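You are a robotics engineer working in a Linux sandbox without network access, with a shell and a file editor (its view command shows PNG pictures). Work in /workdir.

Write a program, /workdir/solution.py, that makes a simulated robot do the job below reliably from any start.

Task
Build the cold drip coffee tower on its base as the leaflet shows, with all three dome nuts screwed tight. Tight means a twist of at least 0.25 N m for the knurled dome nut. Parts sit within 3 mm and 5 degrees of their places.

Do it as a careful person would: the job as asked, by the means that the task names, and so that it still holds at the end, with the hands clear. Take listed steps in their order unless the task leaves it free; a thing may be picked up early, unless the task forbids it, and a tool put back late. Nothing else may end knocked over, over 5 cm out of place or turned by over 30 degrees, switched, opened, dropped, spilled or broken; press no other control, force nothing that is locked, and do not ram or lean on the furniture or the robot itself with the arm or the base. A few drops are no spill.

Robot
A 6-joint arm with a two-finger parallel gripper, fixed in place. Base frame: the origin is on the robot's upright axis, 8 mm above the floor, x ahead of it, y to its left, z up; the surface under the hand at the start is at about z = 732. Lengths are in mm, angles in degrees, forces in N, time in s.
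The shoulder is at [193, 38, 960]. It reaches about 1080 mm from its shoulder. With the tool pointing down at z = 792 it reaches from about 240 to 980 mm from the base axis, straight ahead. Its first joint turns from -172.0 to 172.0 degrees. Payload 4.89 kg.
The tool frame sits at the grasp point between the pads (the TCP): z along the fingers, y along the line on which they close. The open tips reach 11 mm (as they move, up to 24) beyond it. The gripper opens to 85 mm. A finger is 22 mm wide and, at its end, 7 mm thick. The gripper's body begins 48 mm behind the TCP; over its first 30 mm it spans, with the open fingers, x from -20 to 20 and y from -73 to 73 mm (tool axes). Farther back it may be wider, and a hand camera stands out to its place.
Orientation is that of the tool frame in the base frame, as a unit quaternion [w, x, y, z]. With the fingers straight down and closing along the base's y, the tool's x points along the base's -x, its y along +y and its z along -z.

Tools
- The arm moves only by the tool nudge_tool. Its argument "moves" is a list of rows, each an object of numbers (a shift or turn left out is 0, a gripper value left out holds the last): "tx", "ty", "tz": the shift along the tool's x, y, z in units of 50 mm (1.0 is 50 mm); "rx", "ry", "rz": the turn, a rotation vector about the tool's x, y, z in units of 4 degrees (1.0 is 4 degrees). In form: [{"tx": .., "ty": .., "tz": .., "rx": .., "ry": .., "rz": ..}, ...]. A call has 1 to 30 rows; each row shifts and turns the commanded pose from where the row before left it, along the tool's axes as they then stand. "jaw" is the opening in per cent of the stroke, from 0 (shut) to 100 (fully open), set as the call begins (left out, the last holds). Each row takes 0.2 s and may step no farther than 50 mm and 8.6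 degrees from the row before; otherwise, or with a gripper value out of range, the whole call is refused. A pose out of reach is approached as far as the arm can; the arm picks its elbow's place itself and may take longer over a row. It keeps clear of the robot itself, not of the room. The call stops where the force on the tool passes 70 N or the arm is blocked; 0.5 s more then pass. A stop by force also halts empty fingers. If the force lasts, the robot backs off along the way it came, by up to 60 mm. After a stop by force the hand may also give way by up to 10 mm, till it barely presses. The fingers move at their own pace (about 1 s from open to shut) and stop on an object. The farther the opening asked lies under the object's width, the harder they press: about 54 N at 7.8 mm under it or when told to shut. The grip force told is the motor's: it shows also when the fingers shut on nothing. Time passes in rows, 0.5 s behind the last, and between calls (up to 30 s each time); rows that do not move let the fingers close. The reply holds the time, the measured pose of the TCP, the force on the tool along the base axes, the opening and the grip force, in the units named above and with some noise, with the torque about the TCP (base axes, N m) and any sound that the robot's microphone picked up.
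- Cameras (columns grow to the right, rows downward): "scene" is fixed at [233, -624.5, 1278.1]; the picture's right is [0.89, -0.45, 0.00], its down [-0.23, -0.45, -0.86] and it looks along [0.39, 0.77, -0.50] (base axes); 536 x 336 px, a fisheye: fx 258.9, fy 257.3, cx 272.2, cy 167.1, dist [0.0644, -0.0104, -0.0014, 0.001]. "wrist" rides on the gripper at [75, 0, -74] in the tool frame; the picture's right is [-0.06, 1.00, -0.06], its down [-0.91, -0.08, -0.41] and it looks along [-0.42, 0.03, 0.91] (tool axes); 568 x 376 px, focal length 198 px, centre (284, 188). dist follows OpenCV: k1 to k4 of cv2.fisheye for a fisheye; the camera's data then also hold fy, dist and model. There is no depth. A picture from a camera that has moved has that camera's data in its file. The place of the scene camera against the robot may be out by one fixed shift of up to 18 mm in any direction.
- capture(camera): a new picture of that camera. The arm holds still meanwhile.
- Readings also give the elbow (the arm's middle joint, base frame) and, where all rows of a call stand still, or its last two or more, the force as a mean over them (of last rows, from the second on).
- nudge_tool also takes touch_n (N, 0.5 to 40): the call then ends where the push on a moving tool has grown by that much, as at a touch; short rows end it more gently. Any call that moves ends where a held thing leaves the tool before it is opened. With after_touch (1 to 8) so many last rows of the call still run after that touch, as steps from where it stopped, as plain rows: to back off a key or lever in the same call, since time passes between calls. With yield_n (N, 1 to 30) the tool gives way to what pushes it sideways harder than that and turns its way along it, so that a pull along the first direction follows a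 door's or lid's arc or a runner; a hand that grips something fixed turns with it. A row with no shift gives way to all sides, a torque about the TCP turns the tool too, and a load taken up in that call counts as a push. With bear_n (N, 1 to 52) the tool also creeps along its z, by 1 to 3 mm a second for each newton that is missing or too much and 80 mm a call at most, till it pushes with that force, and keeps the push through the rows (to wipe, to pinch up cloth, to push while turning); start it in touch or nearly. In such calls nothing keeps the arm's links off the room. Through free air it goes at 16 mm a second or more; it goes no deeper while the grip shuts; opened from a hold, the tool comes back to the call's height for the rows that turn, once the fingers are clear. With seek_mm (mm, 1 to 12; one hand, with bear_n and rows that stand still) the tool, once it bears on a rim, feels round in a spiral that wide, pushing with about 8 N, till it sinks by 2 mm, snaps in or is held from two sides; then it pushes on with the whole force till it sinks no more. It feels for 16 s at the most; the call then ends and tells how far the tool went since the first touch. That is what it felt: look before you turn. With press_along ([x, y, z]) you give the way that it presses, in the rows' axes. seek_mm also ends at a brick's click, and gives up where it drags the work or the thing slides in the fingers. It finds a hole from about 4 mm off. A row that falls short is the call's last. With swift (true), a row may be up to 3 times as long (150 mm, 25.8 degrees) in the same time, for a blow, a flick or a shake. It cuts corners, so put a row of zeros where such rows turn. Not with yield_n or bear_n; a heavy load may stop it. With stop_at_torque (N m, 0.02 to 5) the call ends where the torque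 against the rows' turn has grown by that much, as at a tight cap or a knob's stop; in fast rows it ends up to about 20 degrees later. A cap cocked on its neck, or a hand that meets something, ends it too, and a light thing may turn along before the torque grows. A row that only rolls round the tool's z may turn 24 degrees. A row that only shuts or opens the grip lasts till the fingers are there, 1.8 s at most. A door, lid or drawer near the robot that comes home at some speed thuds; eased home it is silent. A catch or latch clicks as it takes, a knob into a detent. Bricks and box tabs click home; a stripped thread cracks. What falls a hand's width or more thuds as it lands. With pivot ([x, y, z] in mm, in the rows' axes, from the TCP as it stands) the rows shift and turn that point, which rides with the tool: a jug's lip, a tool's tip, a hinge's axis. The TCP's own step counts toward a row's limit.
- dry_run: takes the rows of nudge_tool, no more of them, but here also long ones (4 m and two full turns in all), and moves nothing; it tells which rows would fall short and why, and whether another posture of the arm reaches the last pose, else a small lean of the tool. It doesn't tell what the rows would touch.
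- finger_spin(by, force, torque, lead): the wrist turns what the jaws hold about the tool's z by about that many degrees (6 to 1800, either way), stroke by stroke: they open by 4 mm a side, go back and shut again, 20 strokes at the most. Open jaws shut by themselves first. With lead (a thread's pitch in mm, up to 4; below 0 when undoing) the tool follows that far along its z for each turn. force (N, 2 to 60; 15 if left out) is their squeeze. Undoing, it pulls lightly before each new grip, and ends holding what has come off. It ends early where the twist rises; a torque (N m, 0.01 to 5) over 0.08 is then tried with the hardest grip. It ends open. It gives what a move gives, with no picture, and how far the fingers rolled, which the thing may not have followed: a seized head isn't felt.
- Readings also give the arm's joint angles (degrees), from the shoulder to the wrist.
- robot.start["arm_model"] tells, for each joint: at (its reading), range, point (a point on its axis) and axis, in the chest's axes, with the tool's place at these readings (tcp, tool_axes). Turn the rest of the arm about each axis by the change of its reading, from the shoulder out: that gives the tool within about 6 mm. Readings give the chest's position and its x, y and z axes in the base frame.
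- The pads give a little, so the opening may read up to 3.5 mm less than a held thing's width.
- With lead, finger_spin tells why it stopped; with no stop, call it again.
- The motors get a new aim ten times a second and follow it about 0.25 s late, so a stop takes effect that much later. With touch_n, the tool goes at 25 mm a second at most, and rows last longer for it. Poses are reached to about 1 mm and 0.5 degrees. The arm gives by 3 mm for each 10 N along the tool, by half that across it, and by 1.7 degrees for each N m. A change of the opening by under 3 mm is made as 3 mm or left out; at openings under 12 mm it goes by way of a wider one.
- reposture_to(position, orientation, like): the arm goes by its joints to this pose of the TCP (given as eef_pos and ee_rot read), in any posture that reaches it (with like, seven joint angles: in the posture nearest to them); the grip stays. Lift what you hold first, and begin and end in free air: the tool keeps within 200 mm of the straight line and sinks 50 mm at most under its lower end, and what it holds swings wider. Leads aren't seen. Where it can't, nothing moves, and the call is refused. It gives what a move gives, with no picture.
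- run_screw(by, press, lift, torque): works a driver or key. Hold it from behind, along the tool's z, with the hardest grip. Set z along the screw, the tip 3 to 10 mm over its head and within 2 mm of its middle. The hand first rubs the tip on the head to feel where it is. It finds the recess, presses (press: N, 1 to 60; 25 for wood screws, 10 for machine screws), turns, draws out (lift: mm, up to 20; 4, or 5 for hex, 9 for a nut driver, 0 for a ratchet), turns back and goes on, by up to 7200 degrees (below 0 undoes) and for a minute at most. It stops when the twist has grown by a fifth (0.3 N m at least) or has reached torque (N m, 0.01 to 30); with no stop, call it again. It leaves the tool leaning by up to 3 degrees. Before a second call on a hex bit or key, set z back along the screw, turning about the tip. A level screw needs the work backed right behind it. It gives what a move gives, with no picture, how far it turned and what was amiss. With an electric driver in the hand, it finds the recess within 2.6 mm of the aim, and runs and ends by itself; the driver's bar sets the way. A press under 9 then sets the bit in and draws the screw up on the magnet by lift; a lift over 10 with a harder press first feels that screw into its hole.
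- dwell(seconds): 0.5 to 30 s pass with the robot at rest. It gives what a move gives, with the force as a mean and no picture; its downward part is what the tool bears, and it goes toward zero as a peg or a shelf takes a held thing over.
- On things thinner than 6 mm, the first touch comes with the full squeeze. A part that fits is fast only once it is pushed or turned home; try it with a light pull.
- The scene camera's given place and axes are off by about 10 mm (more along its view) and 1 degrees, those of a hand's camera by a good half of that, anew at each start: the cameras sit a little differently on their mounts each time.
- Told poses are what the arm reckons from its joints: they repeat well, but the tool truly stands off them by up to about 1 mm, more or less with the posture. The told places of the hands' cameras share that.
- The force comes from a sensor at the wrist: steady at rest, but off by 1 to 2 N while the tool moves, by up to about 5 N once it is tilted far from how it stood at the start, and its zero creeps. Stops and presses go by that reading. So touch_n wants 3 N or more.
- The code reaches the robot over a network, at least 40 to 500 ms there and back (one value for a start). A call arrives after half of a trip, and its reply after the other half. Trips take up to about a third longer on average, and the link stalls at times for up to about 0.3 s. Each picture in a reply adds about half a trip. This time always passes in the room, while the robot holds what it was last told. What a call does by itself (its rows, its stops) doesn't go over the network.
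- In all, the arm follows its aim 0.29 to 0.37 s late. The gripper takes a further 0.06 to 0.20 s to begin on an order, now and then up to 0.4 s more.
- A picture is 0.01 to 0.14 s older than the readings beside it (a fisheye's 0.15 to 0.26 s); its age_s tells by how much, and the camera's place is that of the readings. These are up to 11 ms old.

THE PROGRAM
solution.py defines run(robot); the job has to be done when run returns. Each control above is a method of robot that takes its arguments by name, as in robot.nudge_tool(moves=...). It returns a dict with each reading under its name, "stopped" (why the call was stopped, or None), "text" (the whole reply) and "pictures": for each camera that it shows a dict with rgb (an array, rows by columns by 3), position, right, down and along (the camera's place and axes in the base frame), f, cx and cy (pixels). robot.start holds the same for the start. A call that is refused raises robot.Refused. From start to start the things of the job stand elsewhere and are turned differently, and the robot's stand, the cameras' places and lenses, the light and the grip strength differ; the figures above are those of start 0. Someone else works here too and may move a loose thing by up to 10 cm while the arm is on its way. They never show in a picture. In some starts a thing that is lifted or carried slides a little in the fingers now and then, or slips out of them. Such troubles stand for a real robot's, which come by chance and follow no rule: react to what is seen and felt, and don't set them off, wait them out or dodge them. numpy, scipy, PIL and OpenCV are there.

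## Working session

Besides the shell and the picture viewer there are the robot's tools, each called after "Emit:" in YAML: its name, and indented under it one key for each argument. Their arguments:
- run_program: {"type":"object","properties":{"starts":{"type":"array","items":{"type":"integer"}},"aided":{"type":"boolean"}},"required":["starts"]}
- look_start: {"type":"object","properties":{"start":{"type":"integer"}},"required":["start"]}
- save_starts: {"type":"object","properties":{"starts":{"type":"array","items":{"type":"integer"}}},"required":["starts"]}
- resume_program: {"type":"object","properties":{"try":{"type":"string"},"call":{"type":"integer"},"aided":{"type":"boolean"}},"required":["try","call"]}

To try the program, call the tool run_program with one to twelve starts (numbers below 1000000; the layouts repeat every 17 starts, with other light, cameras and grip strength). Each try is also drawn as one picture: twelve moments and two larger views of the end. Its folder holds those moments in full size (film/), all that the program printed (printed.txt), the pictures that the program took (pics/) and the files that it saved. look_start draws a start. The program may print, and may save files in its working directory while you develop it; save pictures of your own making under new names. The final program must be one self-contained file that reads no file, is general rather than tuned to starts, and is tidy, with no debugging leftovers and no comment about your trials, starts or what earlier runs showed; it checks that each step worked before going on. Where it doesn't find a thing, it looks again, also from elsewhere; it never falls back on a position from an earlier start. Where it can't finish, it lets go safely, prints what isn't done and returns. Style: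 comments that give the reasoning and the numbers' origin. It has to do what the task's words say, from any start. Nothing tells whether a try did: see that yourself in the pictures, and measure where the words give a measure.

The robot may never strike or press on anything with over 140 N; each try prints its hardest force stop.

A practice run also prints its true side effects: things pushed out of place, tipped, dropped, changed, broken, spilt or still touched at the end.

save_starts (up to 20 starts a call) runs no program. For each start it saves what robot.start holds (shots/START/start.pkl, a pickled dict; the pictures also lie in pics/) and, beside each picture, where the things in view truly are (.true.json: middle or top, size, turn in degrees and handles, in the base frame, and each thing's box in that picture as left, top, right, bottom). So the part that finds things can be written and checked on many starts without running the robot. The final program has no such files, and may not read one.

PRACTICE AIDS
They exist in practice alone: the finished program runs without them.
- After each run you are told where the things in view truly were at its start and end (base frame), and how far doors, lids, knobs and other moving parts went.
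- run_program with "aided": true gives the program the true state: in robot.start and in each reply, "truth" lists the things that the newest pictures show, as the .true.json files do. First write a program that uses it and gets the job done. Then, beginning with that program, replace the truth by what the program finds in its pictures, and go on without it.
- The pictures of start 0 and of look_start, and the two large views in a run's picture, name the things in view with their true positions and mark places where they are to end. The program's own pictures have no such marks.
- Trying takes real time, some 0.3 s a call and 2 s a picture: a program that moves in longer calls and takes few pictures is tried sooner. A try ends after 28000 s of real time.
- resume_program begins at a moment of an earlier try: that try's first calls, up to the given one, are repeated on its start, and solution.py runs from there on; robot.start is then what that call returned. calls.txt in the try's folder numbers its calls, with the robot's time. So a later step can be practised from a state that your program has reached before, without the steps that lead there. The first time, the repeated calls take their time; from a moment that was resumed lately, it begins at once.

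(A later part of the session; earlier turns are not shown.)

```bash
cd /workdir && cat src/d_job.py
```

```text
# --------------------------------------------------------------------------
# Telling the parts from the neighbouring kits' look-alikes
# --------------------------------------------------------------------------

# Bounds on logarithms of: brightness against the bench; red/green and green/blue
# against the grey base plate; and the spread of the brightness round the part.
WALNUT = [(-1.3, -0.15), (0.1, 0.5), (0.05, 0.6), (0, 0.2)]
BRASS = [(-0.9, 0.5), (0.02, 0.4), (0.28, 3), (0, 0.3)]
DOMED_BRASS = [(-1.8, -0.3), (0.1, 0.5), (0.55, 3), (0.17, 1)]
PALE = [(-0.45, 0.9), (-0.07, 0.06), (-0.1, 0.2), (0, 0.22)]
CLEAR = [(-0.35, 0.12), (-0.08, 0.06), (0, 0.28), (0, 0.13)]
# The circle (r, z) on each part where its material shows from above.
MATERIALS = {FLASK: (12, 30, CLEAR), SHELF: (29, 12, WALNUT), CYLINDER: (24.5, 38, BRASS),
             FILTER: (11, 6, PALE), SPREADER: (17, 9, PALE), PILLAR: (8, 60, WALNUT),
             NUT: (7, 19, DOMED_BRASS), VESSEL: (16, 17, BRASS), LID: (19, 11.3, WALNUT)}
# The share of a part's edges that has to show: from afar, from close by, and on the tower.
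# Each lies about midway between what the part gives and what its look-alike or its empty place
# gives: a dome nut has 0.6 to 0.9, for instance, a plain thumb nut 0.4 and a bare rod 0.2.
LEAST_MATCH = {FLASK: (0.3, 0.26, 0.35), SHELF: (0.42, 0.42, 0.35), CYLINDER: (0.33, 0.38, 0.42),
               FILTER: (0.42, 0.42, 0.3), SPREADER: (0.42, 0.42, 0.43), PILLAR: (0.42, 0.5, 0.35),
               NUT: (0.42, 0.5, 0.38), VESSEL: (0.2, 0.33, 0.33), LID: (0.42, 0.5, 0.48)}


def tones(body, views, r, z):
    """Log colours round a circle on a body: views by points by channels."""
    found = []
    for view in views:
        pixels = view.pixels(body.outward(r * level(np.arange(0, 360, 20.0)) + z * UP))
        if view.shows(pixels).all():
            found.append(cv2.remap(view.rgb, pixels[None].astype(np.float32), None,
                                   cv2.INTER_LINEAR)[0])
    return np.log(np.array(found, float) + 8)


def plainly_seen(body, score, on_tower=False):
    """Whether that match, in two close views, proves a part. A fallen one shows a quarter less."""
    return score > LEAST_MATCH[body.shape][1 + on_tower] * (0.75 if body.lean > 45 else 1)


def best_views(views, place, count):
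    showing = [v for v in views if v.shows(v.pixels(place))]
    return sorted(showing, key=lambda v: np.linalg.norm(v.eye - place))[:count]


# --------------------------------------------------------------------------
# Grips and seats
# --------------------------------------------------------------------------

# Where the pads take each part, the better way first: its width there, how low they may reach
# and where that band ends. They reach as low as the tower allows, as parts may slide.
# The shelf's ring is 13.4 mm thick, but the flat inner pad meets the hollow with its edges,
# which makes 16.3 mm; the shelf's second band is an eye.
BANDS = {FLASK: [(56, 22, 40), (37, 55, 66)], SHELF: [(16.3, 1.5, 12), (24, 1.5, 12)],
         CYLINDER: [(44, 40, 56)], FILTER: [(7, 56, 72)], SPREADER: [(47, 2, 18)],
         PILLAR: [(22, 28, 60)], NUT: [(24.4, 2, 15)], VESSEL: [(58, 42, 75)],
         LID: [(18, 13, 28)]}

# How a part can come to rest after a fall: the lean of its axis, its width between the pads,
# and how far from its foot they take it, so that they miss the bench as it is stood up again.
FALLEN = {FLASK: [(90, 56, 25), (180, 56, 25)], SHELF: [],
          CYLINDER: [(81, 54, 35.5), (106, 54, 35.5), (180, 54, 35.5)], FILTER: [(102, 7, 26)],
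          SPREADER: [(90, 47, 17.5), (180, 47, 9)], PILLAR: [(90, 22, 30)], NUT: [(90, 24.4, 17.5)],
          VESSEL: [(90, 58, 35), (180, 58, 35)], LID: [(140, 60, 7.5), (180, 60, 7.5)]}

# Heights over the bench for each step of the leaflet: where the part's foot first meets the
# tower, and where it comes to rest.
SEATS = [(20, 14), (ROD_TOP, 105.7), (117.7, 84), (140, 87), (160, 134),
         *[(ROD_TOP, 117.7)] * 3, (ROD_TOP, 177.7), *[(ROD_TOP, 189.7)] * 3, (189.7, 175.7),
         (250.7, 244.4)]
# How far the fingers may lean; a negative tilt has the camera on the upper side.
TILTS = (0, 2, 4, 6, 8, 11, 14, 18, 22, 26, 30, 35, 40, 45, -15, -22, -30, -38, -45, -52, -60)
PITCH = 1.25  # the rods are M8
SLEEVE = (18, 60, 85)  # the band on a rod's thick foot, where leaning pads miss the shelf
TIGHT = 0.33  # N m: the 0.25 asked for, and four times the scatter of a reading


class Grip:
    """A hold on a part: the tool's pose, and the width between the pads."""

    def __init__(self, body, band, heading, tilt, spot=(0, 0, 0), skew=0):
        self.width, lowest, highest = np.array(band) * body.scale
        self.heading, self.tilt, self.skew, self.tool = heading, tilt, skew, hand(heading, tilt)
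        # A leaning pad, 22 mm wide, reaches lowest with one corner. The middle of its level
        # chord, a little higher up, goes on the spot, so that shutting does not shift the part.
        slope, height = np.tan(np.radians(abs(tilt) + 1e-6)), min(highest - lowest, 11)
        ahead = min(height / slope, 22 * np.hypot(1, slope) - height * slope)
        way = -1 if tilt < 0 else 1
        corner = body.outward(spot) + lowest * UP - way * level(heading) * (ahead - height * slope) / 2
        self.tcp = corner - 11 * way * self.tool[:, 0] - tip_reach(self.width) * self.tool[:, 2]

    @property
    def pose(self):
        return self.tcp, self.tool


def carried(body, start, end):
    """Where a held body is after the tool has gone from one pose to another."""
    rotation = end[1] @ start[1].T
    return Body(body.shape, end[0] + rotation @ (body.place - start[0]), rotation @ body.axes,
                body.scale)


def carried_pose(pose, old, new):
    """A pose that goes along with a body."""
    rotation = new.axes @ old.axes.T
    return new.place + rotation @ (pose[0] - old.place), rotation @ pose[1]


def pitching_pose(body, pose, goal):
    """The tool's pose that makes a body, now held at pose, that goal, with the pads still level."""
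    if body.shape.round:
        across = body.axes.T @ pose[1][:, 1]
        body = body.moved(by=wrap(bearing_of(across) - 90, 180) * body.axes[:, 2])
    return carried_pose(pose, body, goal)


def setting_pose(body, pose, goal, heading):
    """The tool's pose that stands a body, now held at pose, at goal, near that heading."""
    swing = np.cross(body.axes[:, 2], UP)
    rotation = turn(unit(swing) * body.lean)
    spin = wrap(heading - heading_of(rotation @ pose[1]))
    if not body.shape.round:
        spin += wrap(bearing_of(goal.axes[:, 0]) - bearing_of(rotation @ body.axes[:, 0]) - spin, 120)
    rotation = turn(spin * UP) @ rotation
    return goal.place + rotation @ (pose[0] - body.place), rotation @ pose[1]


def raised(pose, height):
    return pose[0] + height * UP, pose[1]


def lowest_point(pose, opening):
    return pose[0][2] + (hand_points(round(opening)) @ pose[1][2]).min()


# --------------------------------------------------------------------------
# The job
# --------------------------------------------------------------------------

class Job:
    BENCH = 740  # the task gives 732, and the robot's stand differs by about 1 cm

    def __init__(self, robot):
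        self.arm = Arm(robot)
        self.base = self.rods = self.first_base = None
        self.built, self.loose = [], []
        self.strangers = np.zeros((0, 4))  # posts over whatever else stands on the bench
        self.held = None  # the body in the fingers, and the tool's pose at which it is so
        self.vacated = None  # where that body stood
        self.first_views, self.first_found = [], []  # the bench as it was before the work began
        self.rejected = []  # what was taken for a part, but did not bear a close look
        self.bad_grips = []  # (width, tilt) of those with which the present step failed
        self.bite = 5  # how far under a nut's width the jaws are set
        self.doubts = []
        self.bench_tone = self.grey_tone = None

    # ---- keeping clear ----

    def posts(self, but=None):
        bodies = [b for b in [self.base] + self.built + self.loose if b is not None and b is not but]
        return np.vstack([self.strangers] + [b.posts() for b in bodies])

    def clearance(self, pose, opening, posts):
        """Room round the hand; that round the arm counts less, as no force stop guards it."""
        tcp, tool = pose
        return min(gap(tcp + hand_points(round(opening)) @ tool.T, 0, posts),
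                   0.7 * gap(self.arm.links(tcp, tool), Arm.LINK_RADIUS, posts))

    def in_hand(self, pose=None):
        return carried(*self.held, pose or self.arm.pose)

    def route(self, start, end, opening):
        """Rows from pose to pose: direct if that is short and clear, else up, over and down."""
        arm, posts = self.arm, self.posts()

        def room(pose):
            least = self.clearance(pose, opening, posts)
            if self.held:
                least = min(least, gap(self.in_hand(pose).outward(self.held[0].shape.points), 0, posts))
            return least

        enough = min(20, room(start) - 1, room(end) - 1)
        spare = min(6, arm.spare(*start), arm.spare(*end))
        ways = [[]] if apart(start[0], end[0]) < 60 else []
        top = max(start[0][2], end[0][2])
        for aside, rise in itertools.product((0, 90, -90), (0, 50, 110, 180, 250)):
            ways.append([(np.r_[p[:2], top + rise] + aside * level(arm.bearing(p) + 90) * (p[2] < top), r)
                         for p, r in (start, end)])
            if aside:
                ways[-1] = [raised(start, 30)] + ways[-1] + [raised(end, 30)]
        best = (-np.inf, None)
        for way in ways:
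            corners, rows = [start] + way + [end], []
            for a, b in zip(corners, corners[1:]):
                if np.linalg.norm(a[0] - b[0]) > 0.01 or not way or not np.allclose(a[1], b[1]):
                    rows += [arm.drawn_in(*pose, spare) for pose in arm.line(a, b, 30)]
            least = np.inf
            for before, pose in zip([start] + rows, rows):
                # Away from its ends, where it runs fast, a way has to leave more room.
                far = min(np.linalg.norm(pose[0] - start[0]), np.linalg.norm(pose[0] - end[0])) > 110
                halfway = arm.between(before, pose, [0.5])[0]
                least = min(least, min(room(pose), room(halfway)) - (20 if far else enough))
                if least < best[0]:
                    break
            if least >= 0:
                return rows
            if least > best[0]:
                best = (least, rows)
        if best[0] < 3 - max(enough, 8):
            raise Setback("no clear way")
        return best[1]

    def travel(self, pose):
        stopped = self.arm.follow(self.route(self.arm.aim, pose, self.arm.opening))
        if stopped:
            raise Setback("stopped on the way: " + stopped)

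    # ---- finding things ----

    def lookout(self, pose):
        """The pose, raised till the hand is well clear of everything."""
        posts = self.posts()
        for rise in range(0, 300, 10):
            higher = self.arm.drawn_in(*raised(pose, rise))
            if self.clearance(higher, self.arm.opening, posts) > 18:
                break
        return higher

    def view_from(self, tcp, tool):
        self.travel(self.lookout((tcp, tool)))
        return self.arm.look()

    def over_bench(self, bearing, distance, height, twist=0):
        """A picture from high enough to pass over the leaflets, which stand 260 mm tall."""
        place = self.arm.shoulder + distance * level(bearing)
        return self.view_from(np.r_[place[:2], self.BENCH + height], hand(bearing + twist))

    def spot_base(self, views):
        """Where the base's plate and ring show best, each view on its own, and how well."""
        total = 0
        for view in views:
            chart = Chart([view], self.arm.shoulder, 1200, 4.0)
            score = np.max([chart.rings(np.array([[0, 0, 80 * k, self.BENCH + 10]]))
                            + 0.5 * chart.rings(np.array([[0, 0, 31 * k, self.BENCH + 18]]))
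                            for k in (0.9, 0.95, 1, 1.05, 1.1)], 0)
            # Before calibration the views disagree by about 10 mm.
            spread = cv2.dilate(np.maximum(score, 0) ** 2, np.ones((5, 5)))
            total = total + cv2.GaussianBlur(spread, (0, 0), 1.5)
        return np.r_[chart.peaks(total, 1, 60)[0], self.BENCH], total.max()

    def bench_views(self, centre, spread=1.0):
        """Two rows of pictures over the kit. The twists move the fingers' blind spots about."""
        return [self.over_bench(self.arm.bearing(centre) + spread * side, 640 + spread * out, 300, twist)
                for side, out, twist in ((-32, -140, 0), (-16, -140, 25), (0, -140, -25),
                                         (16, -140, 25), (32, -140, 0), (30, 140, -20),
                                         (15, 140, 20), (-15, 140, -20), (-30, 140, 20))]

    def base_views(self, centre):
        """Pictures from all round the base: large turns and tilts show the mount's error."""
        views = []
        for side, tilt in ((-130, 0), (-70, 0), (-50, 30), (0, 30), (50, 30), (0, 0), (70, 0), (130, 0)):
            heading = self.arm.bearing(centre) + side
            views.append(self.view_from(centre + 290 * UP - 3 * tilt * level(heading), hand(heading, tilt)))
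        return views

    def measure_base(self, views, centre):
        chart, trials = Chart(views, centre, 115, 1.5), []
        for z, k in itertools.product(self.BENCH + np.arange(-32, 33, 4), np.arange(0.86, 1.15, 0.02)):
            score = chart.rings(np.array([[0, 0, 80 * k, z + 8], [0, 0, 29 * k, z + 20],
                                          [0, 0, 33 * k, z + 20]]))
            trials.append((score.max(), k, *chart.peaks(score, 1, 10)[0], z))
        _, scale, *place = max(trials)
        base = max((Body(BASE, place, turn(a * UP), scale) for a in range(0, 120, 2)),
                   key=lambda b: match(b, views)[0])
        return fit(base, views, (5, 5, 5, 0, 0, 5, 0.05), widths=(4, 3, 2, 2, 1.5, 1, 1))

    def find_base(self):
        """Searches the bench for the base and calibrates the camera; returns the views."""
        views = []
        for bearings in ((25, -5, -35, -65), (-95, -50, -20, 10, 55, 85)):
            views += [self.over_bench(bearing, 620, 390) for bearing in bearings]
            centre, score = self.spot_base(views)
            if score < 0.6:  # the base scores 1 to 2, other round things under 0.5
                continue
            views += self.bench_views(centre) + self.base_views(centre)
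            if min(len(room_spots(views, calibrate=True)) for _ in range(2)) < 20:
                continue
            base = self.measure_base(views[-8:], centre)
            if match(base, views[-8:])[0] > 0.5:
                # The farthest rod first, so that the camera never hangs over a finished one.
< truncated lines 293-315 >
...LS[body.shape]
        seen = tones(body, views, r, z)
        if len(seen) and body.lean < 45:
            tone = np.median(seen, (0, 1))
            red, green, blue = tone - self.grey_tone
            looks = np.array([(tone - self.bench_tone).mean(), red - green, green - blue,
                              np.median(seen.mean(2).std(1))])
            merit -= np.abs(looks - np.clip(looks, *np.transpose(bounds))) @ [0.5, 2, 1, 2]
        # A kit lies round its own base; the neighbours' parts begin some 350 mm off.
        return merit - max(apart(body.place, self.base.place) - 350, 0) / 1000

    def standing(self, shape, chart):
        """The upright parts of one shape that there seem to be, the likeliest first."""
        bench, scale, found = self.base.place[2], self.base.scale, []
        rims = scale * shape.rims[(shape.rims[:, 3] > 2) & (shape.rims[:, 2] > 4)
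                                  & ~shape.rims[:, :2].any(1)]
        rims[:, 3] = bench + 3 * np.round(rims[:, 3] / 3)  # so that shapes share their fields
        rings = chart.rings(rims)
        # The flask is all glass: its edges alone match no better than clutter does by chance.
        haze = 0.6 * chart.haze(bench + 20) if shape is FLASK else 0 * rings
        for x, y in chart.peaks(rings + haze, 24, 12):
            body = Body(shape, (x, y, bench), np.eye(3), scale)
            near = best_views(chart.views, body.middle, 8)
            if len(near) < 2:
                continue
            if not shape.round:
                body = max((body.moved(by=a * UP) for a in range(0, 120, 2)),
                           key=lambda b: match(b, near[:3])[0])
            body = slide(body, near, 3, 1)[0]
            merit = self.merit(body, chart.views) + haze[chart.index(body.place)]
            found.append((merit - self.distrust(body), body))
        return [body for merit, body in sorted(found, key=lambda f: -f[0]) if merit > LEAST_MATCH[shape][0]]

    def distrust(self, body):
        return 0.12 * sum(b.shape is body.shape and apart(b.place, body.place) < 8 for b in self.rejected)

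    def find_parts(self, views, wanted):
        """Adds to the loose parts those of the wanted shapes that are missing there."""
        chart = Chart(views, self.base.place, 560, 2.0)
        # The plainest parts claim their places first, the faint glass last.
        for shape in (SHELF, PILLAR, LID, FILTER, SPREADER, CYLINDER, NUT, VESSEL, FLASK):
            missing = wanted.count(shape) - sum(b.shape is shape for b in self.loose)
            guesses = self.standing(shape, chart) if missing > 0 else []
            for _ in range(missing):
                guesses = [body for body in guesses if self.has_room(body)]
                self.loose += (self.seek_lost(shape, chart, guesses) if self.first_views else guesses)[:1]
        self.find_strangers(views)
        if not self.first_views:
            self.first_views, self.first_found = views, list(self.loose)

    def seek_lost(self, shape, chart, guesses):
        """Looks closely at the best guesses, and at the blots that are new on the bench, for a part
        that has fallen or has been moved; returns what it finds, the likeliest first."""
        z, found = self.base.place[2] + 10, []
        old = chart.blots(self.first_views, z) * chart.clear_of([self.first_base] + self.first_found, 25)
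        new = chart.blots(chart.views, z) - cv2.dilate(old, np.ones((7, 7)))
        new = chart.blurred(np.maximum(new, 0) * chart.clear_of([self.base] + self.loose, 10), shape.radius / 2)
        for spot in [body.place[:2] for body in guesses[:2]] + list(chart.peaks(new - 0.15, 4, 30)):
            in_range = 350 < apart(spot, self.arm.shoulder) < 1090 and apart(spot, self.first_base.place) < 480
            if in_range and all(score < 0.65 for score, _ in found):
                novelty = new[chart.index(spot)]
                found += [(score + 0.3 * novelty - self.distrust(body), body)
                          for score, body in self.identify(shape, spot) if body.lean < 45 or novelty > 0.15]
        return [body for _, body in sorted(found, key=lambda f: -f[0])]

    def identify(self, shape, spot):
        """Looks closely for a part near a spot, whichever way up it lies: [(match, body)] or []."""
        spot, found = np.r_[spot, self.base.place[2]], []
        rests = [[resting(shape, spot, self.base.scale, lean, bearing)
                  for bearing in (range(0, 360 if lean % 180 else 1, 6) if shape.round else range(0, 120, 2))]
                 for lean in [0] + [rest[0] for rest in FALLEN[shape]]]
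        tallest = max((bodies[0] for bodies in rests), key=lambda body: body.top)
        # The camera looks at the spot from either side of the way to the tower, not across it.
        side = wrap(bearing_of(self.base.place - spot) - self.arm.bearing(spot))
        side = np.copysign(40 + min(abs(side), 110) * (apart(spot, self.base.place) < 200), side)
        views, others = self.close_views(tallest, self.arm.bearing(spot) + side, 15), self.near(spot)
        span = min(max(shape.radius, shape.height / 2), 40) + 6
        for bodies in rests:
            trials = sorted((slide(body, views, span, 1.2, others) for body in bodies), key=lambda t: -t[1])
            for body, _ in trials[:6]:
                body = fit(body, views, (2, 2, 0.5, 0, 0, 4 * (len(bodies) > 1), 0), others)
                # Of the many ways to lie, one fits a single view by chance, so both have to tell.
                groups = [views] if body.lean < 45 else [[view] for view in views]
                found.append((np.mean([match(body, group, others=others)[0] for group in groups]), body))
        score, body = max(found, key=lambda f: f[0] - 0.06 * (f[1].lean > 45))
        return [(score, body)] if plainly_seen(body, score) and self.has_room(body) else []

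    def near(self, place):
        return [b for b in [self.base] + self.built + self.loose if apart(b.place, place) < 200]

    def has_room(self, body):
        return apart(body.middle, self.base.place) > BASE.radius * body.scale + 6 and all(
            apart(body.middle, b.middle) > min(b.shape.radius, 36) + 8 for b in self.loose)

    def find_strangers(self, views):
        """Posts over all spots that stand above the bench and belong to no part of the kit."""
        spots = np.vstack([room_spots(views), self.strangers[:, [0, 1, 3]]])
        spots = spots[(spots[:, 2] > self.base.place[2] + 10) & (spots[:, 2] < self.base.place[2] + 265)]
        for body in [self.base] + self.loose:
            extent = body.shape.radius if body.lean < 45 else max(body.shape.radius, body.shape.height / 2)
            spots = spots[np.hypot(*(spots - body.middle).T[:2]) > extent * body.scale + 25]
        cells = {tuple(spot[:2] // 25): spot for spot in spots[np.argsort(spots[:, 2])]}
        self.strangers = np.array([(x, y, 10, z) for x, y, z in cells.values()]).reshape(-1, 4)

    def built_on(self, base):
        return [carried(b, (self.base.place, self.base.axes), (base.place, base.axes))
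                for b in self.built]

    def recheck_base(self, views, span=0, pivot=None):
        """Follows the base, which stands loose, to where these views show it, if they do: up to
        span away, and turned about its middle or about the rod at pivot."""
        held = [self.in_hand()] if self.held else []

        def showing(base):
            tower = [base] + self.built_on(base) + held
            return np.mean([match(b, views, others=[o for o in tower if o is not b])[0]
                            for b in tower[:len(tower) - len(held)] if not b.shape.round])

        # Each fit starts level on the bench. It may leave it a little, to take out the arm's own
        # error in the posture that it works in.
        bench, k = self.first_base.place[2], self.base.scale
        starts = [Body(BASE, (*self.base.place[:2], bench), turn(bearing_of(self.base.axes[:, 0]) * UP), k)]
        if span:
            chart = Chart(views, self.base.place, span + 90, 1.5)
            plate = chart.rings(np.array([[0, 0, 80 * k, bench + z * k] for z in (0, 10.5)]))
            for place in chart.peaks(plate, 2, 8):
                shift = np.r_[place - self.base.place[:2], 0]
                starts.append(max((starts[0].moved(shift, a * UP) for a in range(-60, 60, 2)), key=showing))
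        fits = [fit(start, views, (2, 2, 0.3, 0.1, 0.1, 1, 0), self.built_on(start) + held,
                    about=start.outward(150 * UP), widths=(3, 2, 1.5, 1, 1)) for start in starts]
        base = max(fits, key=showing)
        if showing(base) < 0.38:
            return False
        if pivot is not None:
            base = min((base.moved(by=a * base.axes[:, 2]) for a in (0, 120, 240)),
                       key=lambda b: apart(b.outward(self.base.inward(pivot)), pivot))
        self.base, self.built = base, self.built_on(base)
        return True

    # ---- planning ----

    def rods_without(self, shape):
        """The places, in the base's frame, of the rods that bear no such part yet."""
        return self.rods[LEAFLET_ORDER[:len(self.built)].count(shape):]

    def goal(self):
        """The next part at its place on the tower, and how far above that it meets the tower."""
        step = len(self.built)
        shape, (entry, seat) = LEAFLET_ORDER[step], SEATS[step]
        place = self.base.outward(seat * UP)
        if shape in (PILLAR, NUT):
            place = self.base.outward(self.rods_without(shape)[0] + seat * UP)
        elif shape not in (FLASK, SHELF):
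            bearer = {CYLINDER: 1, FILTER: 2, SPREADER: 2, VESSEL: 8, LID: 12}[shape]
            place[:2] = self.built[bearer].place[:2]
        axes = turn(bearing_of(self.base.axes[:, 0]) * UP)
        return Body(shape, place, axes, self.base.scale), (entry - seat) * self.base.scale

    def grips(self, body, way, tilt):
        band = BANDS[body.shape][way]
        if body.lean > 45:
            _, width, z = min(FALLEN[body.shape], key=lambda rest: abs(rest[0] - body.lean))
            return [Grip(body, (width, -7, 7), bearing_of(body.axes[:, 1]) + side, tilt, z * UP)
                    for side in range(-90, 270, 180 if body.lean < 170 else 15)]
        if body.shape.round:
            return [Grip(body, band, self.arm.bearing(body.place) + side, tilt)
                    for side in range(-165, 166, 5)]
        # The shelf is taken by its ring between two arms, or by an eye along its arm; at more
        # than 22 degrees askew, a pad would meet an arm.
        grips = []
        for spoke, skew, side in itertools.product(SPOKES, (0, -8, 8, -15, 15, -22, 22), (0, 180)):
            heading = bearing_of(body.axes @ spoke) + skew + side + (0 if way else 90)
            spot = ROD_CIRCLE * spoke if way else -27.9 * turn(skew * UP) @ spoke
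            grips.append(Grip(body, band, heading, tilt, spot, skew))
        return grips

    def grip_cost(self, pose, opening, lift, posts):
        """Smaller for a pose with more room and less twist; infinite if it can't be had."""
        arm, bench, lowest = self.arm, self.base.place[2], lowest_point(pose, opening)
        tilt = np.degrees(np.arccos(np.clip(-pose[1][2, 2], -1, 1)))
        if lowest < bench or tilt > 73:
            return np.inf
        spare = min(arm.spare(*pose), arm.spare(*raised(pose, lift)))
        if spare < 2 or not arm.reaches(*pose, 2) or arm.links(*pose)[:, 2].min() < bench + 70:
            return np.inf
        room = self.clearance(pose, opening, posts[posts[:, 3] > lowest - 0.2])
        if room < 1.5:
            return np.inf
        return (60 / min(room, 15) + 45 / min(spare, 20) + abs(arm.roll(*pose) - 8) / 60
                + max(tilt - 45, 0) / 3)

    def takes(self, body, way, tilt, posts):
        """The grips of one kind that can be had, with their costs, the best first."""
        takes = []
        for grip in self.grips(body, way, tilt):
            cost = self.grip_cost(grip.pose, grip.width + 16, 50, posts) + (grip.skew / 15) ** 4
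            if cost < np.inf:
                sight = np.linspace(grip.tcp + grip.tool @ CAMERA, body.middle, 12)
                takes.append((cost + 2 * (gap(sight, 0, posts) < 6), grip))
        return sorted(takes, key=lambda take: take[0])

    def plan(self, body, goals, lift):
        """The best grip that serves both to take the body and to set it down as one of the
        goals: (cost, grip, the hand's heading there)."""
        posts, best = self.posts(but=body), (np.inf, None, None)
        for way, tilt in itertools.product(range(len(BANDS[body.shape])), TILTS):
            # Leaning pads meet the shelf's ring with their corners, and it rolls between them.
            handicap = 8 * way + abs(tilt) / (1.4 if body.shape is SHELF and not way else 5)
            handicap += 10 * sum(abs(width - BANDS[body.shape][way][0] * body.scale) + abs(bad - tilt) / 10 < 1
                                 for width, bad in self.bad_grips)
            if handicap + 13 > best[0]:
                continue
            takes = self.takes(body, way, tilt, posts)[:1 if body.shape.round and body.lean < 45 else 8]
            for (cost, grip), goal in itertools.product(takes, goals):
                pose = pitching_pose(body, grip.pose, goal)
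                cost += self.grip_cost(pose, grip.width + 8, lift, posts) + handicap
                if cost < best[0]:
                    best = (cost, grip, heading_of(pose[1]))
        return best

    def handy(self, body, base, loose):
        """Whether the hand gets well at a part, with the tower there and these parts about."""
        bodies = [base] + self.built_on(base) + [b for b in loose if b is not body]
        posts = np.vstack([self.strangers] + [b.posts() for b in bodies])
        return any(cost < 20 for tilt in TILTS for way in range(len(BANDS[body.shape]))
                   for cost, _ in self.takes(body, way, tilt, posts))

    def free_places(self, body, lean, clear_of=()):
        """The body at that lean, turned every way, wherever the bench surely has room for it:
        where it is, and where a part about as large has been taken from. These places lie well
        away from the given bodies and stay handy, also if the last of those is the towed base."""
        shape, posts, goals = body.shape, self.posts(but=body), []
        base = [b for b in [self.base, *clear_of] if b.shape is BASE][-1]
        for old in [body] + [b for b in self.first_found if b.shape.radius > shape.radius - 6]:
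            spot = np.r_[old.middle[:2], base.place[2]]
            if (all(apart(spot, b.place) > b.shape.radius + shape.radius + 40 for b in clear_of)
                    and self.handy(resting(shape, spot, body.scale), base, set(self.loose) - {body})):
                goals += [resting(shape, spot, body.scale, lean, a) for a in range(0, 360, 15)]
        return [g for g in goals if gap(g.posts()[:, :3] * [1, 1, 0], g.posts()[:, 2], posts) > 15]
```

```bash
cd /workdir && sed -n 290,318p src/d_job.py; cat src/e_work.py
```

```text
            base = self.measure_base(views[-8:], centre)
            if match(base, views[-8:])[0] > 0.5:
                # The farthest rod first, so that the camera never hangs over a finished one.
                self.rods = np.array(sorted(ROD_CIRCLE * SPOKES, reverse=True,
                                            key=lambda rod: apart(base.outward(rod), self.arm.shoulder)))
                self.base = self.first_base = base
                self.bench_tone = np.median(tones(base, views, 100, 0), (0, 1))
                self.grey_tone = np.median(tones(base, views, 48, 12), (0, 1))
                return views
        raise Setback("the base is not to be seen")

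    def survey(self, spread):
        """Finds the base, and returns pictures of all that lies round it."""
        if self.base is None:
            return self.find_base()
        views = self.bench_views(self.base.place, spread) + self.base_views(self.base.place)
        if not self.recheck_base(views[-8:], 200):
            raise Setback("the base is no longer to be seen")
        return views

    def merit(self, body, views):
        """How well the body's edges match, less what speaks against its material."""
        views = best_views(views, body.middle, 8)
        # In one or two views, there are chance matches.
        merit = match(body, views, others=[self.base] + self.built)[0] * min(len(views) / 3, 1)
        r, z, bounds = MATERIALS[body.shape]
        seen = tones(body, views, r, z)
        if len(seen) and body.lean < 45:
            tone = np.median(seen, (0, 1))

    # ---- looking closely ----

    def close_views(self, body, heading, tilt):
        """Two close pictures of a body: one from the side, then one at that heading."""
        top = np.r_[body.middle[:2], body.top]
        side = -80 * np.sign(wrap(heading - self.arm.bearing(top)) + 0.1)
        return [self.view_from(top + 20 * UP - 24 * tool[:, 2], tool)
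                for tool in (hand(heading + side), hand(heading, tilt))]

    def locate(self, body, views, span):
        """The loose body where these views show it. A single view is one from between the
        fingers, in whose shade less of it shows."""
        self.loose.remove(body)
        others = self.near(body.place)
        turns = range(0, 360, 4) if 45 < body.lean < 170 and len(views) > 1 else [0]
        found = max((slide(body.moved(by=a * UP, about=body.middle), views, span, 0.75, others)
                     for a in turns), key=lambda trial: trial[1])[0]
        spin = 0 if body.shape.round and body.lean < 45 else 3
        found = fit(found, views, (2, 2, 0.5, 0, 0, spin, 0), others)
        if len(views) == 1 and views[0].edges_of(body, others)[2] < 0.5 * views[0].edges_of(body)[2]:
            found = body  # behind a neighbour, it is left to the fingers to tell
        elif not plainly_seen(found, match(found, views, others=others)[0] * (1.4 if len(views) == 1 else 1)):
            self.rejected.append(body)
            raise Setback(f"the {body.shape.name} is not where it was seen")
        self.loose.insert(0, found)
        return found

    def on_tower(self, heading=None, tilt=15, pivot=None):
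        """The next part, if it is seen upright at or over its place."""
        goal, lift = self.goal()
        heading = self.arm.bearing(goal.place) if heading is None else heading
        views = self.close_views(goal.moved(12 * UP), heading, tilt)
        if not self.recheck_base(views, 110, pivot):
            raise Setback("the base is no longer where it was")
        goal, others = self.goal()[0], [self.base] + self.built
        rises = np.arange(-1, min(lift, 30), 0.5)
        scores = match(goal, views, rises[:, None] * UP, others) - 0.08 * (rises > 1.5)
        body = goal.moved(rises[scores.argmax()] * UP)
        body = fit(body, views, (1, 1, 1, 0.5, 0.5, 0 if body.shape.round else 1, 0), others)
        in_line = apart(body.place, goal.place) < 2.5 and body.lean < 4
        return body if in_line and plainly_seen(body, match(body, views, others=others)[0], True) else None

    def height_left(self, part):
        return part.place[2] - self.goal()[0].place[2]

    def check_hold(self, view):
        """Follows the held part if it has slid down, swung or turned between the pads."""
        arm, body = self.arm, self.in_hand()
        if not self.holding():
            raise Setback(f"the {body.shape.name} has slipped out of the fingers")
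        pads = arm.tcp + (tip_reach(arm.opening) - 5) * arm.tool[:, 2]
        frame, expected = hand(heading_of(arm.tool)), match(body, [view])[0]
        drops = np.arange(-8, body.top - pads[2] + 8, 0.5)[:, None] * -UP
        turns = [(0, swing, 0) for swing in range(-30, 31, 2)]
        if body.shape is SHELF and expected < 0.6:
            turns += itertools.product(range(-9, 10, 3), range(-9, 10, 3), range(-12, 13, 2))
        trials = []
        for angles in turns:
            turned = body.moved(by=frame @ angles, about=pads)
            scores = match(turned, [view], drops)
            trials.append((scores.max() - np.linalg.norm(angles) / 300, turned.moved(drops[scores.argmax()])))
        trials.sort(key=lambda trial: -trial[0])
        doubt = (0.5, 0.2, 1, 0.2, 1, 0, 0) if body.shape.round else (1, 0.5, 1, 1, 1, 1, 0)
        fits = [fit(start, [view], doubt, frame=frame, about=pads)
                for start in [body] + [trial[1] for trial in trials[:1 if body.shape.round else 6]]]
        # One picture tells less than those before the grip did, so it has to fit clearly better.
        scores = [expected] + [match(b, [view])[0] - (0.08 if k else 0.06) for k, b in enumerate(fits)]
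        self.held = (([body] + fits)[np.argmax(scores)], arm.pose)

    # ---- taking and setting down ----

    def holding(self):
        return self.held is not None and self.arm.opening > 3

    def reach_for(self, body, pose):
        """Brings the open fingers down round a body."""
        depth = body.top + 8 - lowest_point(pose, self.arm.opening)
        self.travel(self.arm.drawn_in(*raised(pose, depth), 1))
        if self.arm.feel(pose, 5):
            raise Setback(f"something is in the way of the {body.shape.name}")

    def take(self, planned, grip):
        """Lifts a part, unless a close look shows it so that this grip won't do; tells which."""
        arm = self.arm
        arm.jaws(grip.width + 16)
        body = self.locate(planned, self.close_views(planned, grip.heading, grip.tilt), 9)
        pose = carried_pose(grip.pose, planned, body)
        if self.grip_cost(pose, grip.width + 15, 30, self.posts(but=body)) == np.inf:
            return False
        self.reach_for(body, pose)
        # A last look: the part may have been moved while the hand came down.
        self.vacated = self.locate(body, [arm.look()], 1.5)
        arm.settle(*pose)
        arm.jaws(0)
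        self.loose.remove(self.vacated)
        if not -4 < arm.opening - grip.width < 2:
            self.rejected.append(body)
            raise Setback(f"the fingers missed the {body.shape.name}")
        # The pads have pushed it to their middle; it still stands on the bench.
        across = arm.tool[:, 1]
        body = body.moved(across * (across @ (arm.tcp - pose[0])))
        view = arm.look()
        if not body.shape.round:
            body = max((slide(body.moved(by=a * UP), [view], 4, 1) for a in range(-8, 9, 2)),
                       key=lambda found: found[1])[0]
        body = fit(body, [view], (0.3, 0.3, 0, 0, 0, 0, 0) if body.shape.round else (1, 1, 0, 0, 0, 2, 0))
        self.held = (body, arm.pose)
        arm.go(arm.drawn_in(*raised(arm.pose, 30), 1), 6)
        self.check_hold(arm.look())
        return True

    def line_up(self, heading):
        """Sees the held part and the base in one picture; returns the pose that seats it."""
        view = self.arm.look()
        self.check_hold(view)
        if not (self.recheck_base([view]) or self.recheck_base([view], 110)):
            raise Setback("the base is no longer where it was")
        return setting_pose(*self.held, self.goal()[0], heading)

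    def lower(self, seat, lift, force=5):
        """Feels down towards a seat, slowest where contact is due; returns the height left."""
        arm = self.arm
        for height, step in ((lift - 5, 1.2), (4, 4), (-3 - 0.4 * force, 1)):
            if seat[0][2] + height < arm.tcp[2] and arm.feel(raised(seat, height), step, force):
                break
        return arm.tcp[2] - seat[0][2]

    def put(self, grip, heading):
        """Carries the held part to the tower and lowers it till it bears; tells whether it
        did so at the height of its seat."""
        arm = self.arm
        goal, lift = self.goal()
        over_rods = self.base.top - goal.place[2]
        seat = setting_pose(*self.held, goal, heading)
        self.travel(arm.drawn_in(*raised(seat, max(lift, over_rods) + 25), 1))
        seat = self.line_up(heading)
        self.travel(raised(seat, lift + 10))
        for aside in [np.zeros(3)] * 2 + list(1.3 * level(np.arange(0, 360, 60.0))):
            seat = self.line_up(heading)
            arm.settle(seat[0] + aside + (lift + 4) * UP, seat[1])
            left = self.lower((seat[0] + aside, seat[1]), lift)
            for force in (5, 12, 25, 40):
                if not 1.5 < left < max(lift - 7, 4) or goal.shape is NUT or not self.holding():
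                    break
                # It is past the entry, but rubs on the way or is a push fit near its seat.
                seat = self.line_up(heading)
                arm.go(raised(seat, arm.tcp[2] - seat[0][2] + 1))
                left = self.lower(seat, lift, force if left < 20 else min(force, 12))
            # A nut slips only over the plain end of its stud, which is 5 mm long.
            if left < max(lift - (3 if goal.shape is NUT else 7), 4) or not self.holding():
                return abs(left) < 2 and self.holding()
            arm.go(raised(arm.pose, 10), 6)
        self.bad_grips.append((grip.width, grip.tilt))
        raise Setback(f"the {goal.shape.name} does not go in")

    def let_go(self, body, slack=9):
        arm = self.arm
        if arm.opening > 3:
            arm.jaws(arm.opening + slack)
        self.held = None
        rise = max(body.top + 10 - lowest_point(arm.pose, arm.opening), 10)
        arm.go(arm.drawn_in(*raised(arm.pose, rise), 1), 12)

    def set_down(self, goals):
        """Puts the held part on the bench, as the handiest of these bodies near its old place."""
        posts = self.posts()
        goal = min(goals, key=lambda g: apart(g.middle, self.vacated.middle) / 50
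                   + self.grip_cost(pitching_pose(*self.held, g), self.arm.opening + 12, 30, posts))
        self.travel(raised(pitching_pose(*self.held, goal), 25))
        self.check_hold(self.arm.look())
        self.lower(pitching_pose(*self.held, goal), 25, 4)
        self.let_go(goal, 12)
        self.vacated = None
        self.loose += [body for _, body in self.identify(goal.shape, goal.middle[:2])]

    def set_aside(self, body, clear_of=()):
        """Stands a part at a free place, or gets it as far up as one grip can: the hand pitches
        by 115 degrees at most, and less among other things. From a lean of 65, a flat part
        drops on its foot; a tall one is laid where the next grip can stand it up."""
        shape, posts = body.shape, self.posts(but=body)
        flat = [a for a in (25, 45, 65) if shape.height < shape.radius]
        for lean in [0] + [a for a in flat + [rest[0] for rest in FALLEN[shape]] if a < min(body.lean + 1, 179)]:
            goals = [goal for goal in self.free_places(body, lean, clear_of) if lean < 70 or any(
                grip.tool[:2, 2] @ goal.axes[:2, 2] < 0
                for tilt in (45, -45) for _, grip in self.takes(goal, 0, tilt, posts))]
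            grip = self.plan(body, goals, 30)[1]
            if grip is not None:
                if self.take(body, grip):
                    self.set_down(goals)
                return
        self.loose.remove(body)
        self.rejected.append(body)
        raise Setback(f"the {shape.name} can't be taken where it is")

    # ---- drawing the tower near ----

    def spare_for_nuts(self, base):
        """How much farther an upright hand could reach, over the farthest bare rod."""
        return min((self.arm.spare(at, hand(0))
                    for at in base.outward(self.rods_without(NUT) + (ROD_TOP + 50) * UP)), default=np.inf)

    def towing_ways(self, rod, grip, posts):
        """Free ways to tow the tower by a rod till the nuts are in reach: (cost, the base at
        every 4 mm). The plate's far rim trails behind that rod like a cart's axle."""
        radius = BASE.radius * self.base.scale
        least = min(gap(self.base.place[None], radius, posts), 8)
        # The bench may end soon beyond the patch that the kit covered.
        sides = level(np.arange(0, 360, 10.0)).T
        kit = np.vstack([b.posts() for b in [self.first_base] + self.first_found])
        bounds = (kit[:, :3] @ sides + kit[:, 2:3]).max(0) + 25 - radius
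        for way in -4 * level(self.arm.bearing(self.base.place) + np.arange(-90, 91, 10)):
            path, room = [self.base], 40
            while len(path) < 60 and room >= least and (path[-1].place @ sides < bounds).all():
                base, hitch = path[-1], path[-1].outward(rod)
                if len(path) % 3 == 0:
                    hold = self.grip_cost(carried_pose(grip.pose, self.base, base), grip.width + 24, 160, posts)
                    if hold == np.inf:
                        break
                    if self.spare_for_nuts(base) > 12:
                        yield len(path) + 200 / max(room, 1) + hold, path[:]
                shaft = (hitch - base.place) / (ROD_CIRCLE * base.scale)
                if shaft @ way < 0:
                    break  # pushed, it would jack-knife
                swing = np.degrees(np.cross(shaft, way)[2] / (ROD_CIRCLE * base.scale + radius))
                path.append(base.moved(way, swing * UP, about=hitch))
                room = min(room, gap(path[-1].place[None], radius, posts))

    def plan_tow(self, aside):
        """The best way to tow the tower, with that part out of the way: (how many parts it shuts
        in, the grip, the path). The rod is held low down, as a pull at its top tips the tower."""
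        plans, loose = [], [b for b in self.loose if b is not aside]
        posts = np.vstack([self.strangers] + [b.posts() for b in loose])
        for rod in self.rods:
            inward = bearing_of(self.base.place - self.base.outward(rod))
            grips = [Grip(self.base, SLEEVE, inward + skew + 180 * (tilt < 0), tilt, rod)
                     for skew in (-20, 0, 20) for tilt in (45, 52, -60)]
            costs = [self.grip_cost(g.pose, g.width + 24, 160, self.posts(but=aside)) for g in grips]
            plans += [(costs[k] + cost, grips[k], path) for k in np.argsort(costs)[:3] if costs[k] < np.inf
                      for cost, path in self.towing_ways(rod, grips[k], posts)]
        best, tried = (np.inf, None, None), []
        for _, grip, path in sorted(plans, key=lambda plan: plan[0]):
            if best[0] and len(tried) < 40 and all(apart(path[-1].place, end) > 15 for end in tried):
                tried.append(path[-1].place)
                shut_in = sum(not self.handy(b, path[-1], loose) for b in loose)
                best = min(best, (shut_in, grip, path), key=lambda plan: plan[0])
        return best

    def tow(self, grip, path):
        arm = self.arm
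        arm.jaws(grip.width + 24)
        self.reach_for(self.base, grip.pose)
        arm.jaws(0)
        if abs(arm.opening - grip.width) > 4:
            self.let_go(self.base, 24)
            raise Setback("the fingers missed the rod")
        # A slight lift keeps the near rim from digging in.
        poses = [raised(carried_pose(grip.pose, self.base, base), 1.5) for base in path]
        arm.follow(poses + [raised(poses[-1], -1.5)], touch_n=25)
        reached = path[np.argmin([apart(tcp, arm.tcp) for tcp, _ in poses])]
        self.base, self.built = reached, self.built_on(reached)
        self.let_go(self.base, 24)
        if not self.recheck_base(self.close_views(self.base, arm.bearing(self.base.place), 15), 70):
            raise Setback("the base is not where it was drawn")

    def draw_near(self):
        """Tows the tower to a handier place, or first sets aside a part that hinders that."""
        best = (np.inf, None, None, None)
        for aside in [None] + sorted(self.loose, key=lambda b: apart(b.place, self.base.place))[:4]:
            if best[0] and (aside is None or self.handy(aside, self.base, self.loose)):
                best = min(best, (*self.plan_tow(aside), aside), key=lambda plan: plan[0])
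        _, grip, path, aside = best
        if grip is None:
            raise Setback("there is no room to draw the tower near")
        if aside is None:
            self.tow(grip, path)
        else:
            self.set_aside(aside, path)

    def make_way(self, body):
        """Helps a part that can't be brought to the tower as it is: stands it up or elsewhere,
        or moves the neighbour or the tower that keeps the hand off it."""
        body = self.locate(body, self.close_views(body, self.arm.bearing(body.place), 15), 9)
        if self.handy(body, self.base, self.loose):
            return self.set_aside(body, [body] if body.lean < 45 else [])
        for other in sorted(self.loose, key=lambda b: apart(b.place, body.place))[1:4]:
            rest = [b for b in self.loose if b is not other]
            if self.handy(body, self.base, rest) and self.handy(other, self.base, rest):
                return self.set_aside(other, [body])
        if self.handy(body, self.base.moved(-400 * UP), self.loose):
            return self.draw_near()
        return self.set_aside(body, [body])

    # ---- the nuts ----

    def grip_nut(self):
        """Shuts on a nut with about 50 N, if the gripper has them: more makes the tower chatter.
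        The force grows evenly, from an opening 2 mm over the nut's width on."""
        arm, width = self.arm, BANDS[NUT][0][0] * self.base.scale
        arm.jaws(max(width - self.bite, 12))
        if abs(arm.opening - width) > 4:
            raise Setback("the fingers have lost the nut")
        force = max(arm.reply["gripper_force"], 10)
        self.bite = np.clip((self.bite + 2) * np.sqrt(50 / force) - 2, 3, 12)
        return force

    def release_nut(self, tcp, side):
        """Takes the load off, since the fingers would jump as they open, and goes to a new hold."""
        arm = self.arm
        for _ in range(3):
            if abs(arm.reply["force"][2]) > 5:
                arm.twirl(arm.aim[0] + 0.35 * arm.reply["force"][2] * UP, arm.side, 8, loaded=True)
        arm.twirl(tcp, side, 22, opening=BANDS[NUT][0][0] * self.base.scale + 9)
        if np.linalg.norm(arm.tcp - tcp) > 1.2:
            arm.settle(tcp, arm.aim[1])

    def screw_down(self, nut):
        """Runs a nut from where it stands on its rod down to the shelf, and tightens it;
        returns the twist that it has borne."""
        arm, height, twists = self.arm, max(self.height_left(nut), 0), [0]
        first, last = 140, -160  # what the last joint allows, with some to spare
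        grip = Grip(nut, BANDS[NUT][0], arm.bearing(nut.place) + first, 0)
        seat = grip.tcp - (height - 2.5) * UP  # the tips stay 4.5 mm over the shelf
        arm.jaws(grip.width + 9)
        self.reach_for(nut, (seat + height * UP, grip.tool))
        for _ in range(int((height + 2) / PITCH * 360 / (first - last)) + 5):
            # On the last turn the hand bears down (2.5 N a millimetre), so that the base stays
            # put, and goes slowly, as the stop comes 0.3 s late. A free nut takes 0.04 N m.
            force, lower = self.grip_nut(), max(height - PITCH * (first - last) / 360, 0)
            press, pace = (0, 22) if lower > 1 else (min(force, 50) / 10, 6)
            if press:
                arm.twirl(seat + (height - press) * UP, first, 8, loaded=True)
            snug = arm.twirl(seat + (lower - press) * UP, last, pace, loaded=True, stop_at_torque=0.12)
            height = max(height - PITCH * (first - arm.side) / 360, 0)
            if snug:
                twists.append(self.tighten(seat + height * UP))
                if max(twists) >= TIGHT or sum(twist > 0.15 for twist in twists) == 3:
                    break
            self.release_nut(seat + height * UP, first)
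        self.release_nut(seat + height * UP, arm.side)
        return max(twists)

    def tighten(self, tcp):
        """Turns a nut on in steps of 4 degrees, each worth some 0.08 N m; returns the greatest
        twist that two readings have shown."""
        arm, twists = self.arm, [0, 0]
        # The knurl has twelve flats, on which the pads hold twice as well as on its corners.
        self.release_nut(tcp, arm.side + 30 * np.ceil(max(-60 - arm.side, 0) / 30))
        zero = arm.reply["wrist_torque"][2]
        push, press, stalls = min(0.6 * self.grip_nut() - 12, 14), 0, 0
        height, flats = arm.tcp[2], arm.opening
        for step in range(20):
            press = np.clip(press + 0.35 * (push - arm.reply["force"][2]), 0, max(push, 0) / 2)
            arm.twirl(tcp - press * UP, arm.side - 4 * (step > 0), 8, loaded=True)
            twists.append(arm.reply["wrist_torque"][2] - zero)
            if step > 4 and max(twists[-4:]) < 0.1:
                break  # it still runs freely
            # The loose base may turn along from 0.2 N m on, unless the hand bears down on it.
            # But what the pads spend on bearing down, they lack for the twist.
            slid, flats = height - arm.tcp[2], min(flats, arm.opening)
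            if slid > 1.2 or arm.opening > flats + 0.6:
                push = max(push - 5, 0)
            elif 0.13 < twists[-1] < twists[-2] + 0.05:
                push, stalls = min(push + 10, 48), stalls + 1
            if sorted(twists)[-2] >= TIGHT or slid > 3 or stalls > 6:
                break
        return sorted(twists)[-2]

    # ---- step by step ----

    def fit_part(self):
        """Takes the next part to its place; returns it as it is found there."""
        for _ in range(6):
            goal, lift = self.goal()
            choice = [b for b in self.loose if b.shape is goal.shape]
            if not choice:
                raise Setback(f"no {goal.shape.name} is to be seen")
            if goal.shape is NUT and self.spare_for_nuts(self.base) < 7:
                self.draw_near()
                continue
            choice = [b for b in choice if apart(b.place, goal.place) < 5] or choice
            goals = [goal.moved(by=a * UP) for a in range(0, 360, 10 if goal.shape.round else 120)]
            plans = [(*self.plan(body, goals if body.lean < 45 else [], lift + 12), body) for body in choice]
            _, grip, heading, body = min(plans, key=lambda plan: plan[0])
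            if grip is None:
                self.make_way(body)
            elif self.take(body, grip):
                felt = self.put(grip, heading)
                self.let_go(self.in_hand())
                if felt and goal.shape is FILTER:
                    return self.goal()[0]  # behind the cylinder's glass it hardly shows
                return self.on_tower(heading, grip.tilt)
        raise Setback(f"the {goal.shape.name} can't be brought to the tower")

    def add_part(self, part=None):
        """The leaflet's next step; its part may be on the tower already."""
        shape = LEAFLET_ORDER[len(self.built)]
        if part is not None and shape is not NUT and self.height_left(part) > 2.2:
            self.loose.append(part)
            part = None
        part, twist = part or self.fit_part(), TIGHT
        if part is not None and shape is NUT:
            twist = self.screw_down(part)
            self.let_go(part)
            part = self.on_tower(pivot=part.place)
        if part is None or abs(self.height_left(part)) > (3 if shape is NUT else 2.2) or twist < 0.15:
            raise Setback(f"the {shape.name} does not sit in its place")
        if twist < 0.28:
            self.doubts.append(f"a dome nut could be tightened to {twist:.2f} N m only")
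        self.built.append(part)
        self.vacated, self.bad_grips = None, []

    def take_stock(self, spread):
        """Looks at everything anew; returns the next part if it has got onto the tower."""
        views = self.survey(spread)
        part = None if self.vacated is None else self.on_tower()
        self.find_parts(views, LEAFLET_ORDER[len(self.built) + (part is not None):])
        return part

    def back_off(self):
        """Frees the hand after a setback, and draws it up."""
        if self.holding():
            self.set_down([self.vacated] + self.free_places(self.vacated, self.vacated.lean))
        self.held = None
        if self.arm.opening > 3 and self.arm.reply["gripper_force"] > 5:
            self.arm.jaws(self.arm.opening + 9)
        if self.base:
            self.arm.go(self.lookout(raised(self.arm.pose, 60)), 12)


def run(robot):
    job, setbacks = Job(robot), []
    while len(job.built) < len(LEAFLET_ORDER) and setbacks.count(len(job.built)) < 6 and len(setbacks) < 16:
        try:
            job.back_off()
            # Each new look at the same step is from other places.
            part = job.take_stock((1, 1, 1.3, 0.7, 1.5, 1.15)[setbacks.count(len(job.built))])
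            job.add_part(part)
            while len(job.built) < len(LEAFLET_ORDER):
                job.add_part()
        except (Setback, robot.Refused) as setback:
            print("Setback:", setback)
            setbacks.append(len(job.built))
    try:
        job.back_off()
    except (Setback, robot.Refused) as setback:
        job.doubts.append(f"the hand is not clear ({setback})")
    undone = job.doubts + [f"the {shape.name} is not built in" for shape in LEAFLET_ORDER[len(job.built):]]
    print("Not done: " + "; ".join(undone) if undone else "The tower is built.")
```

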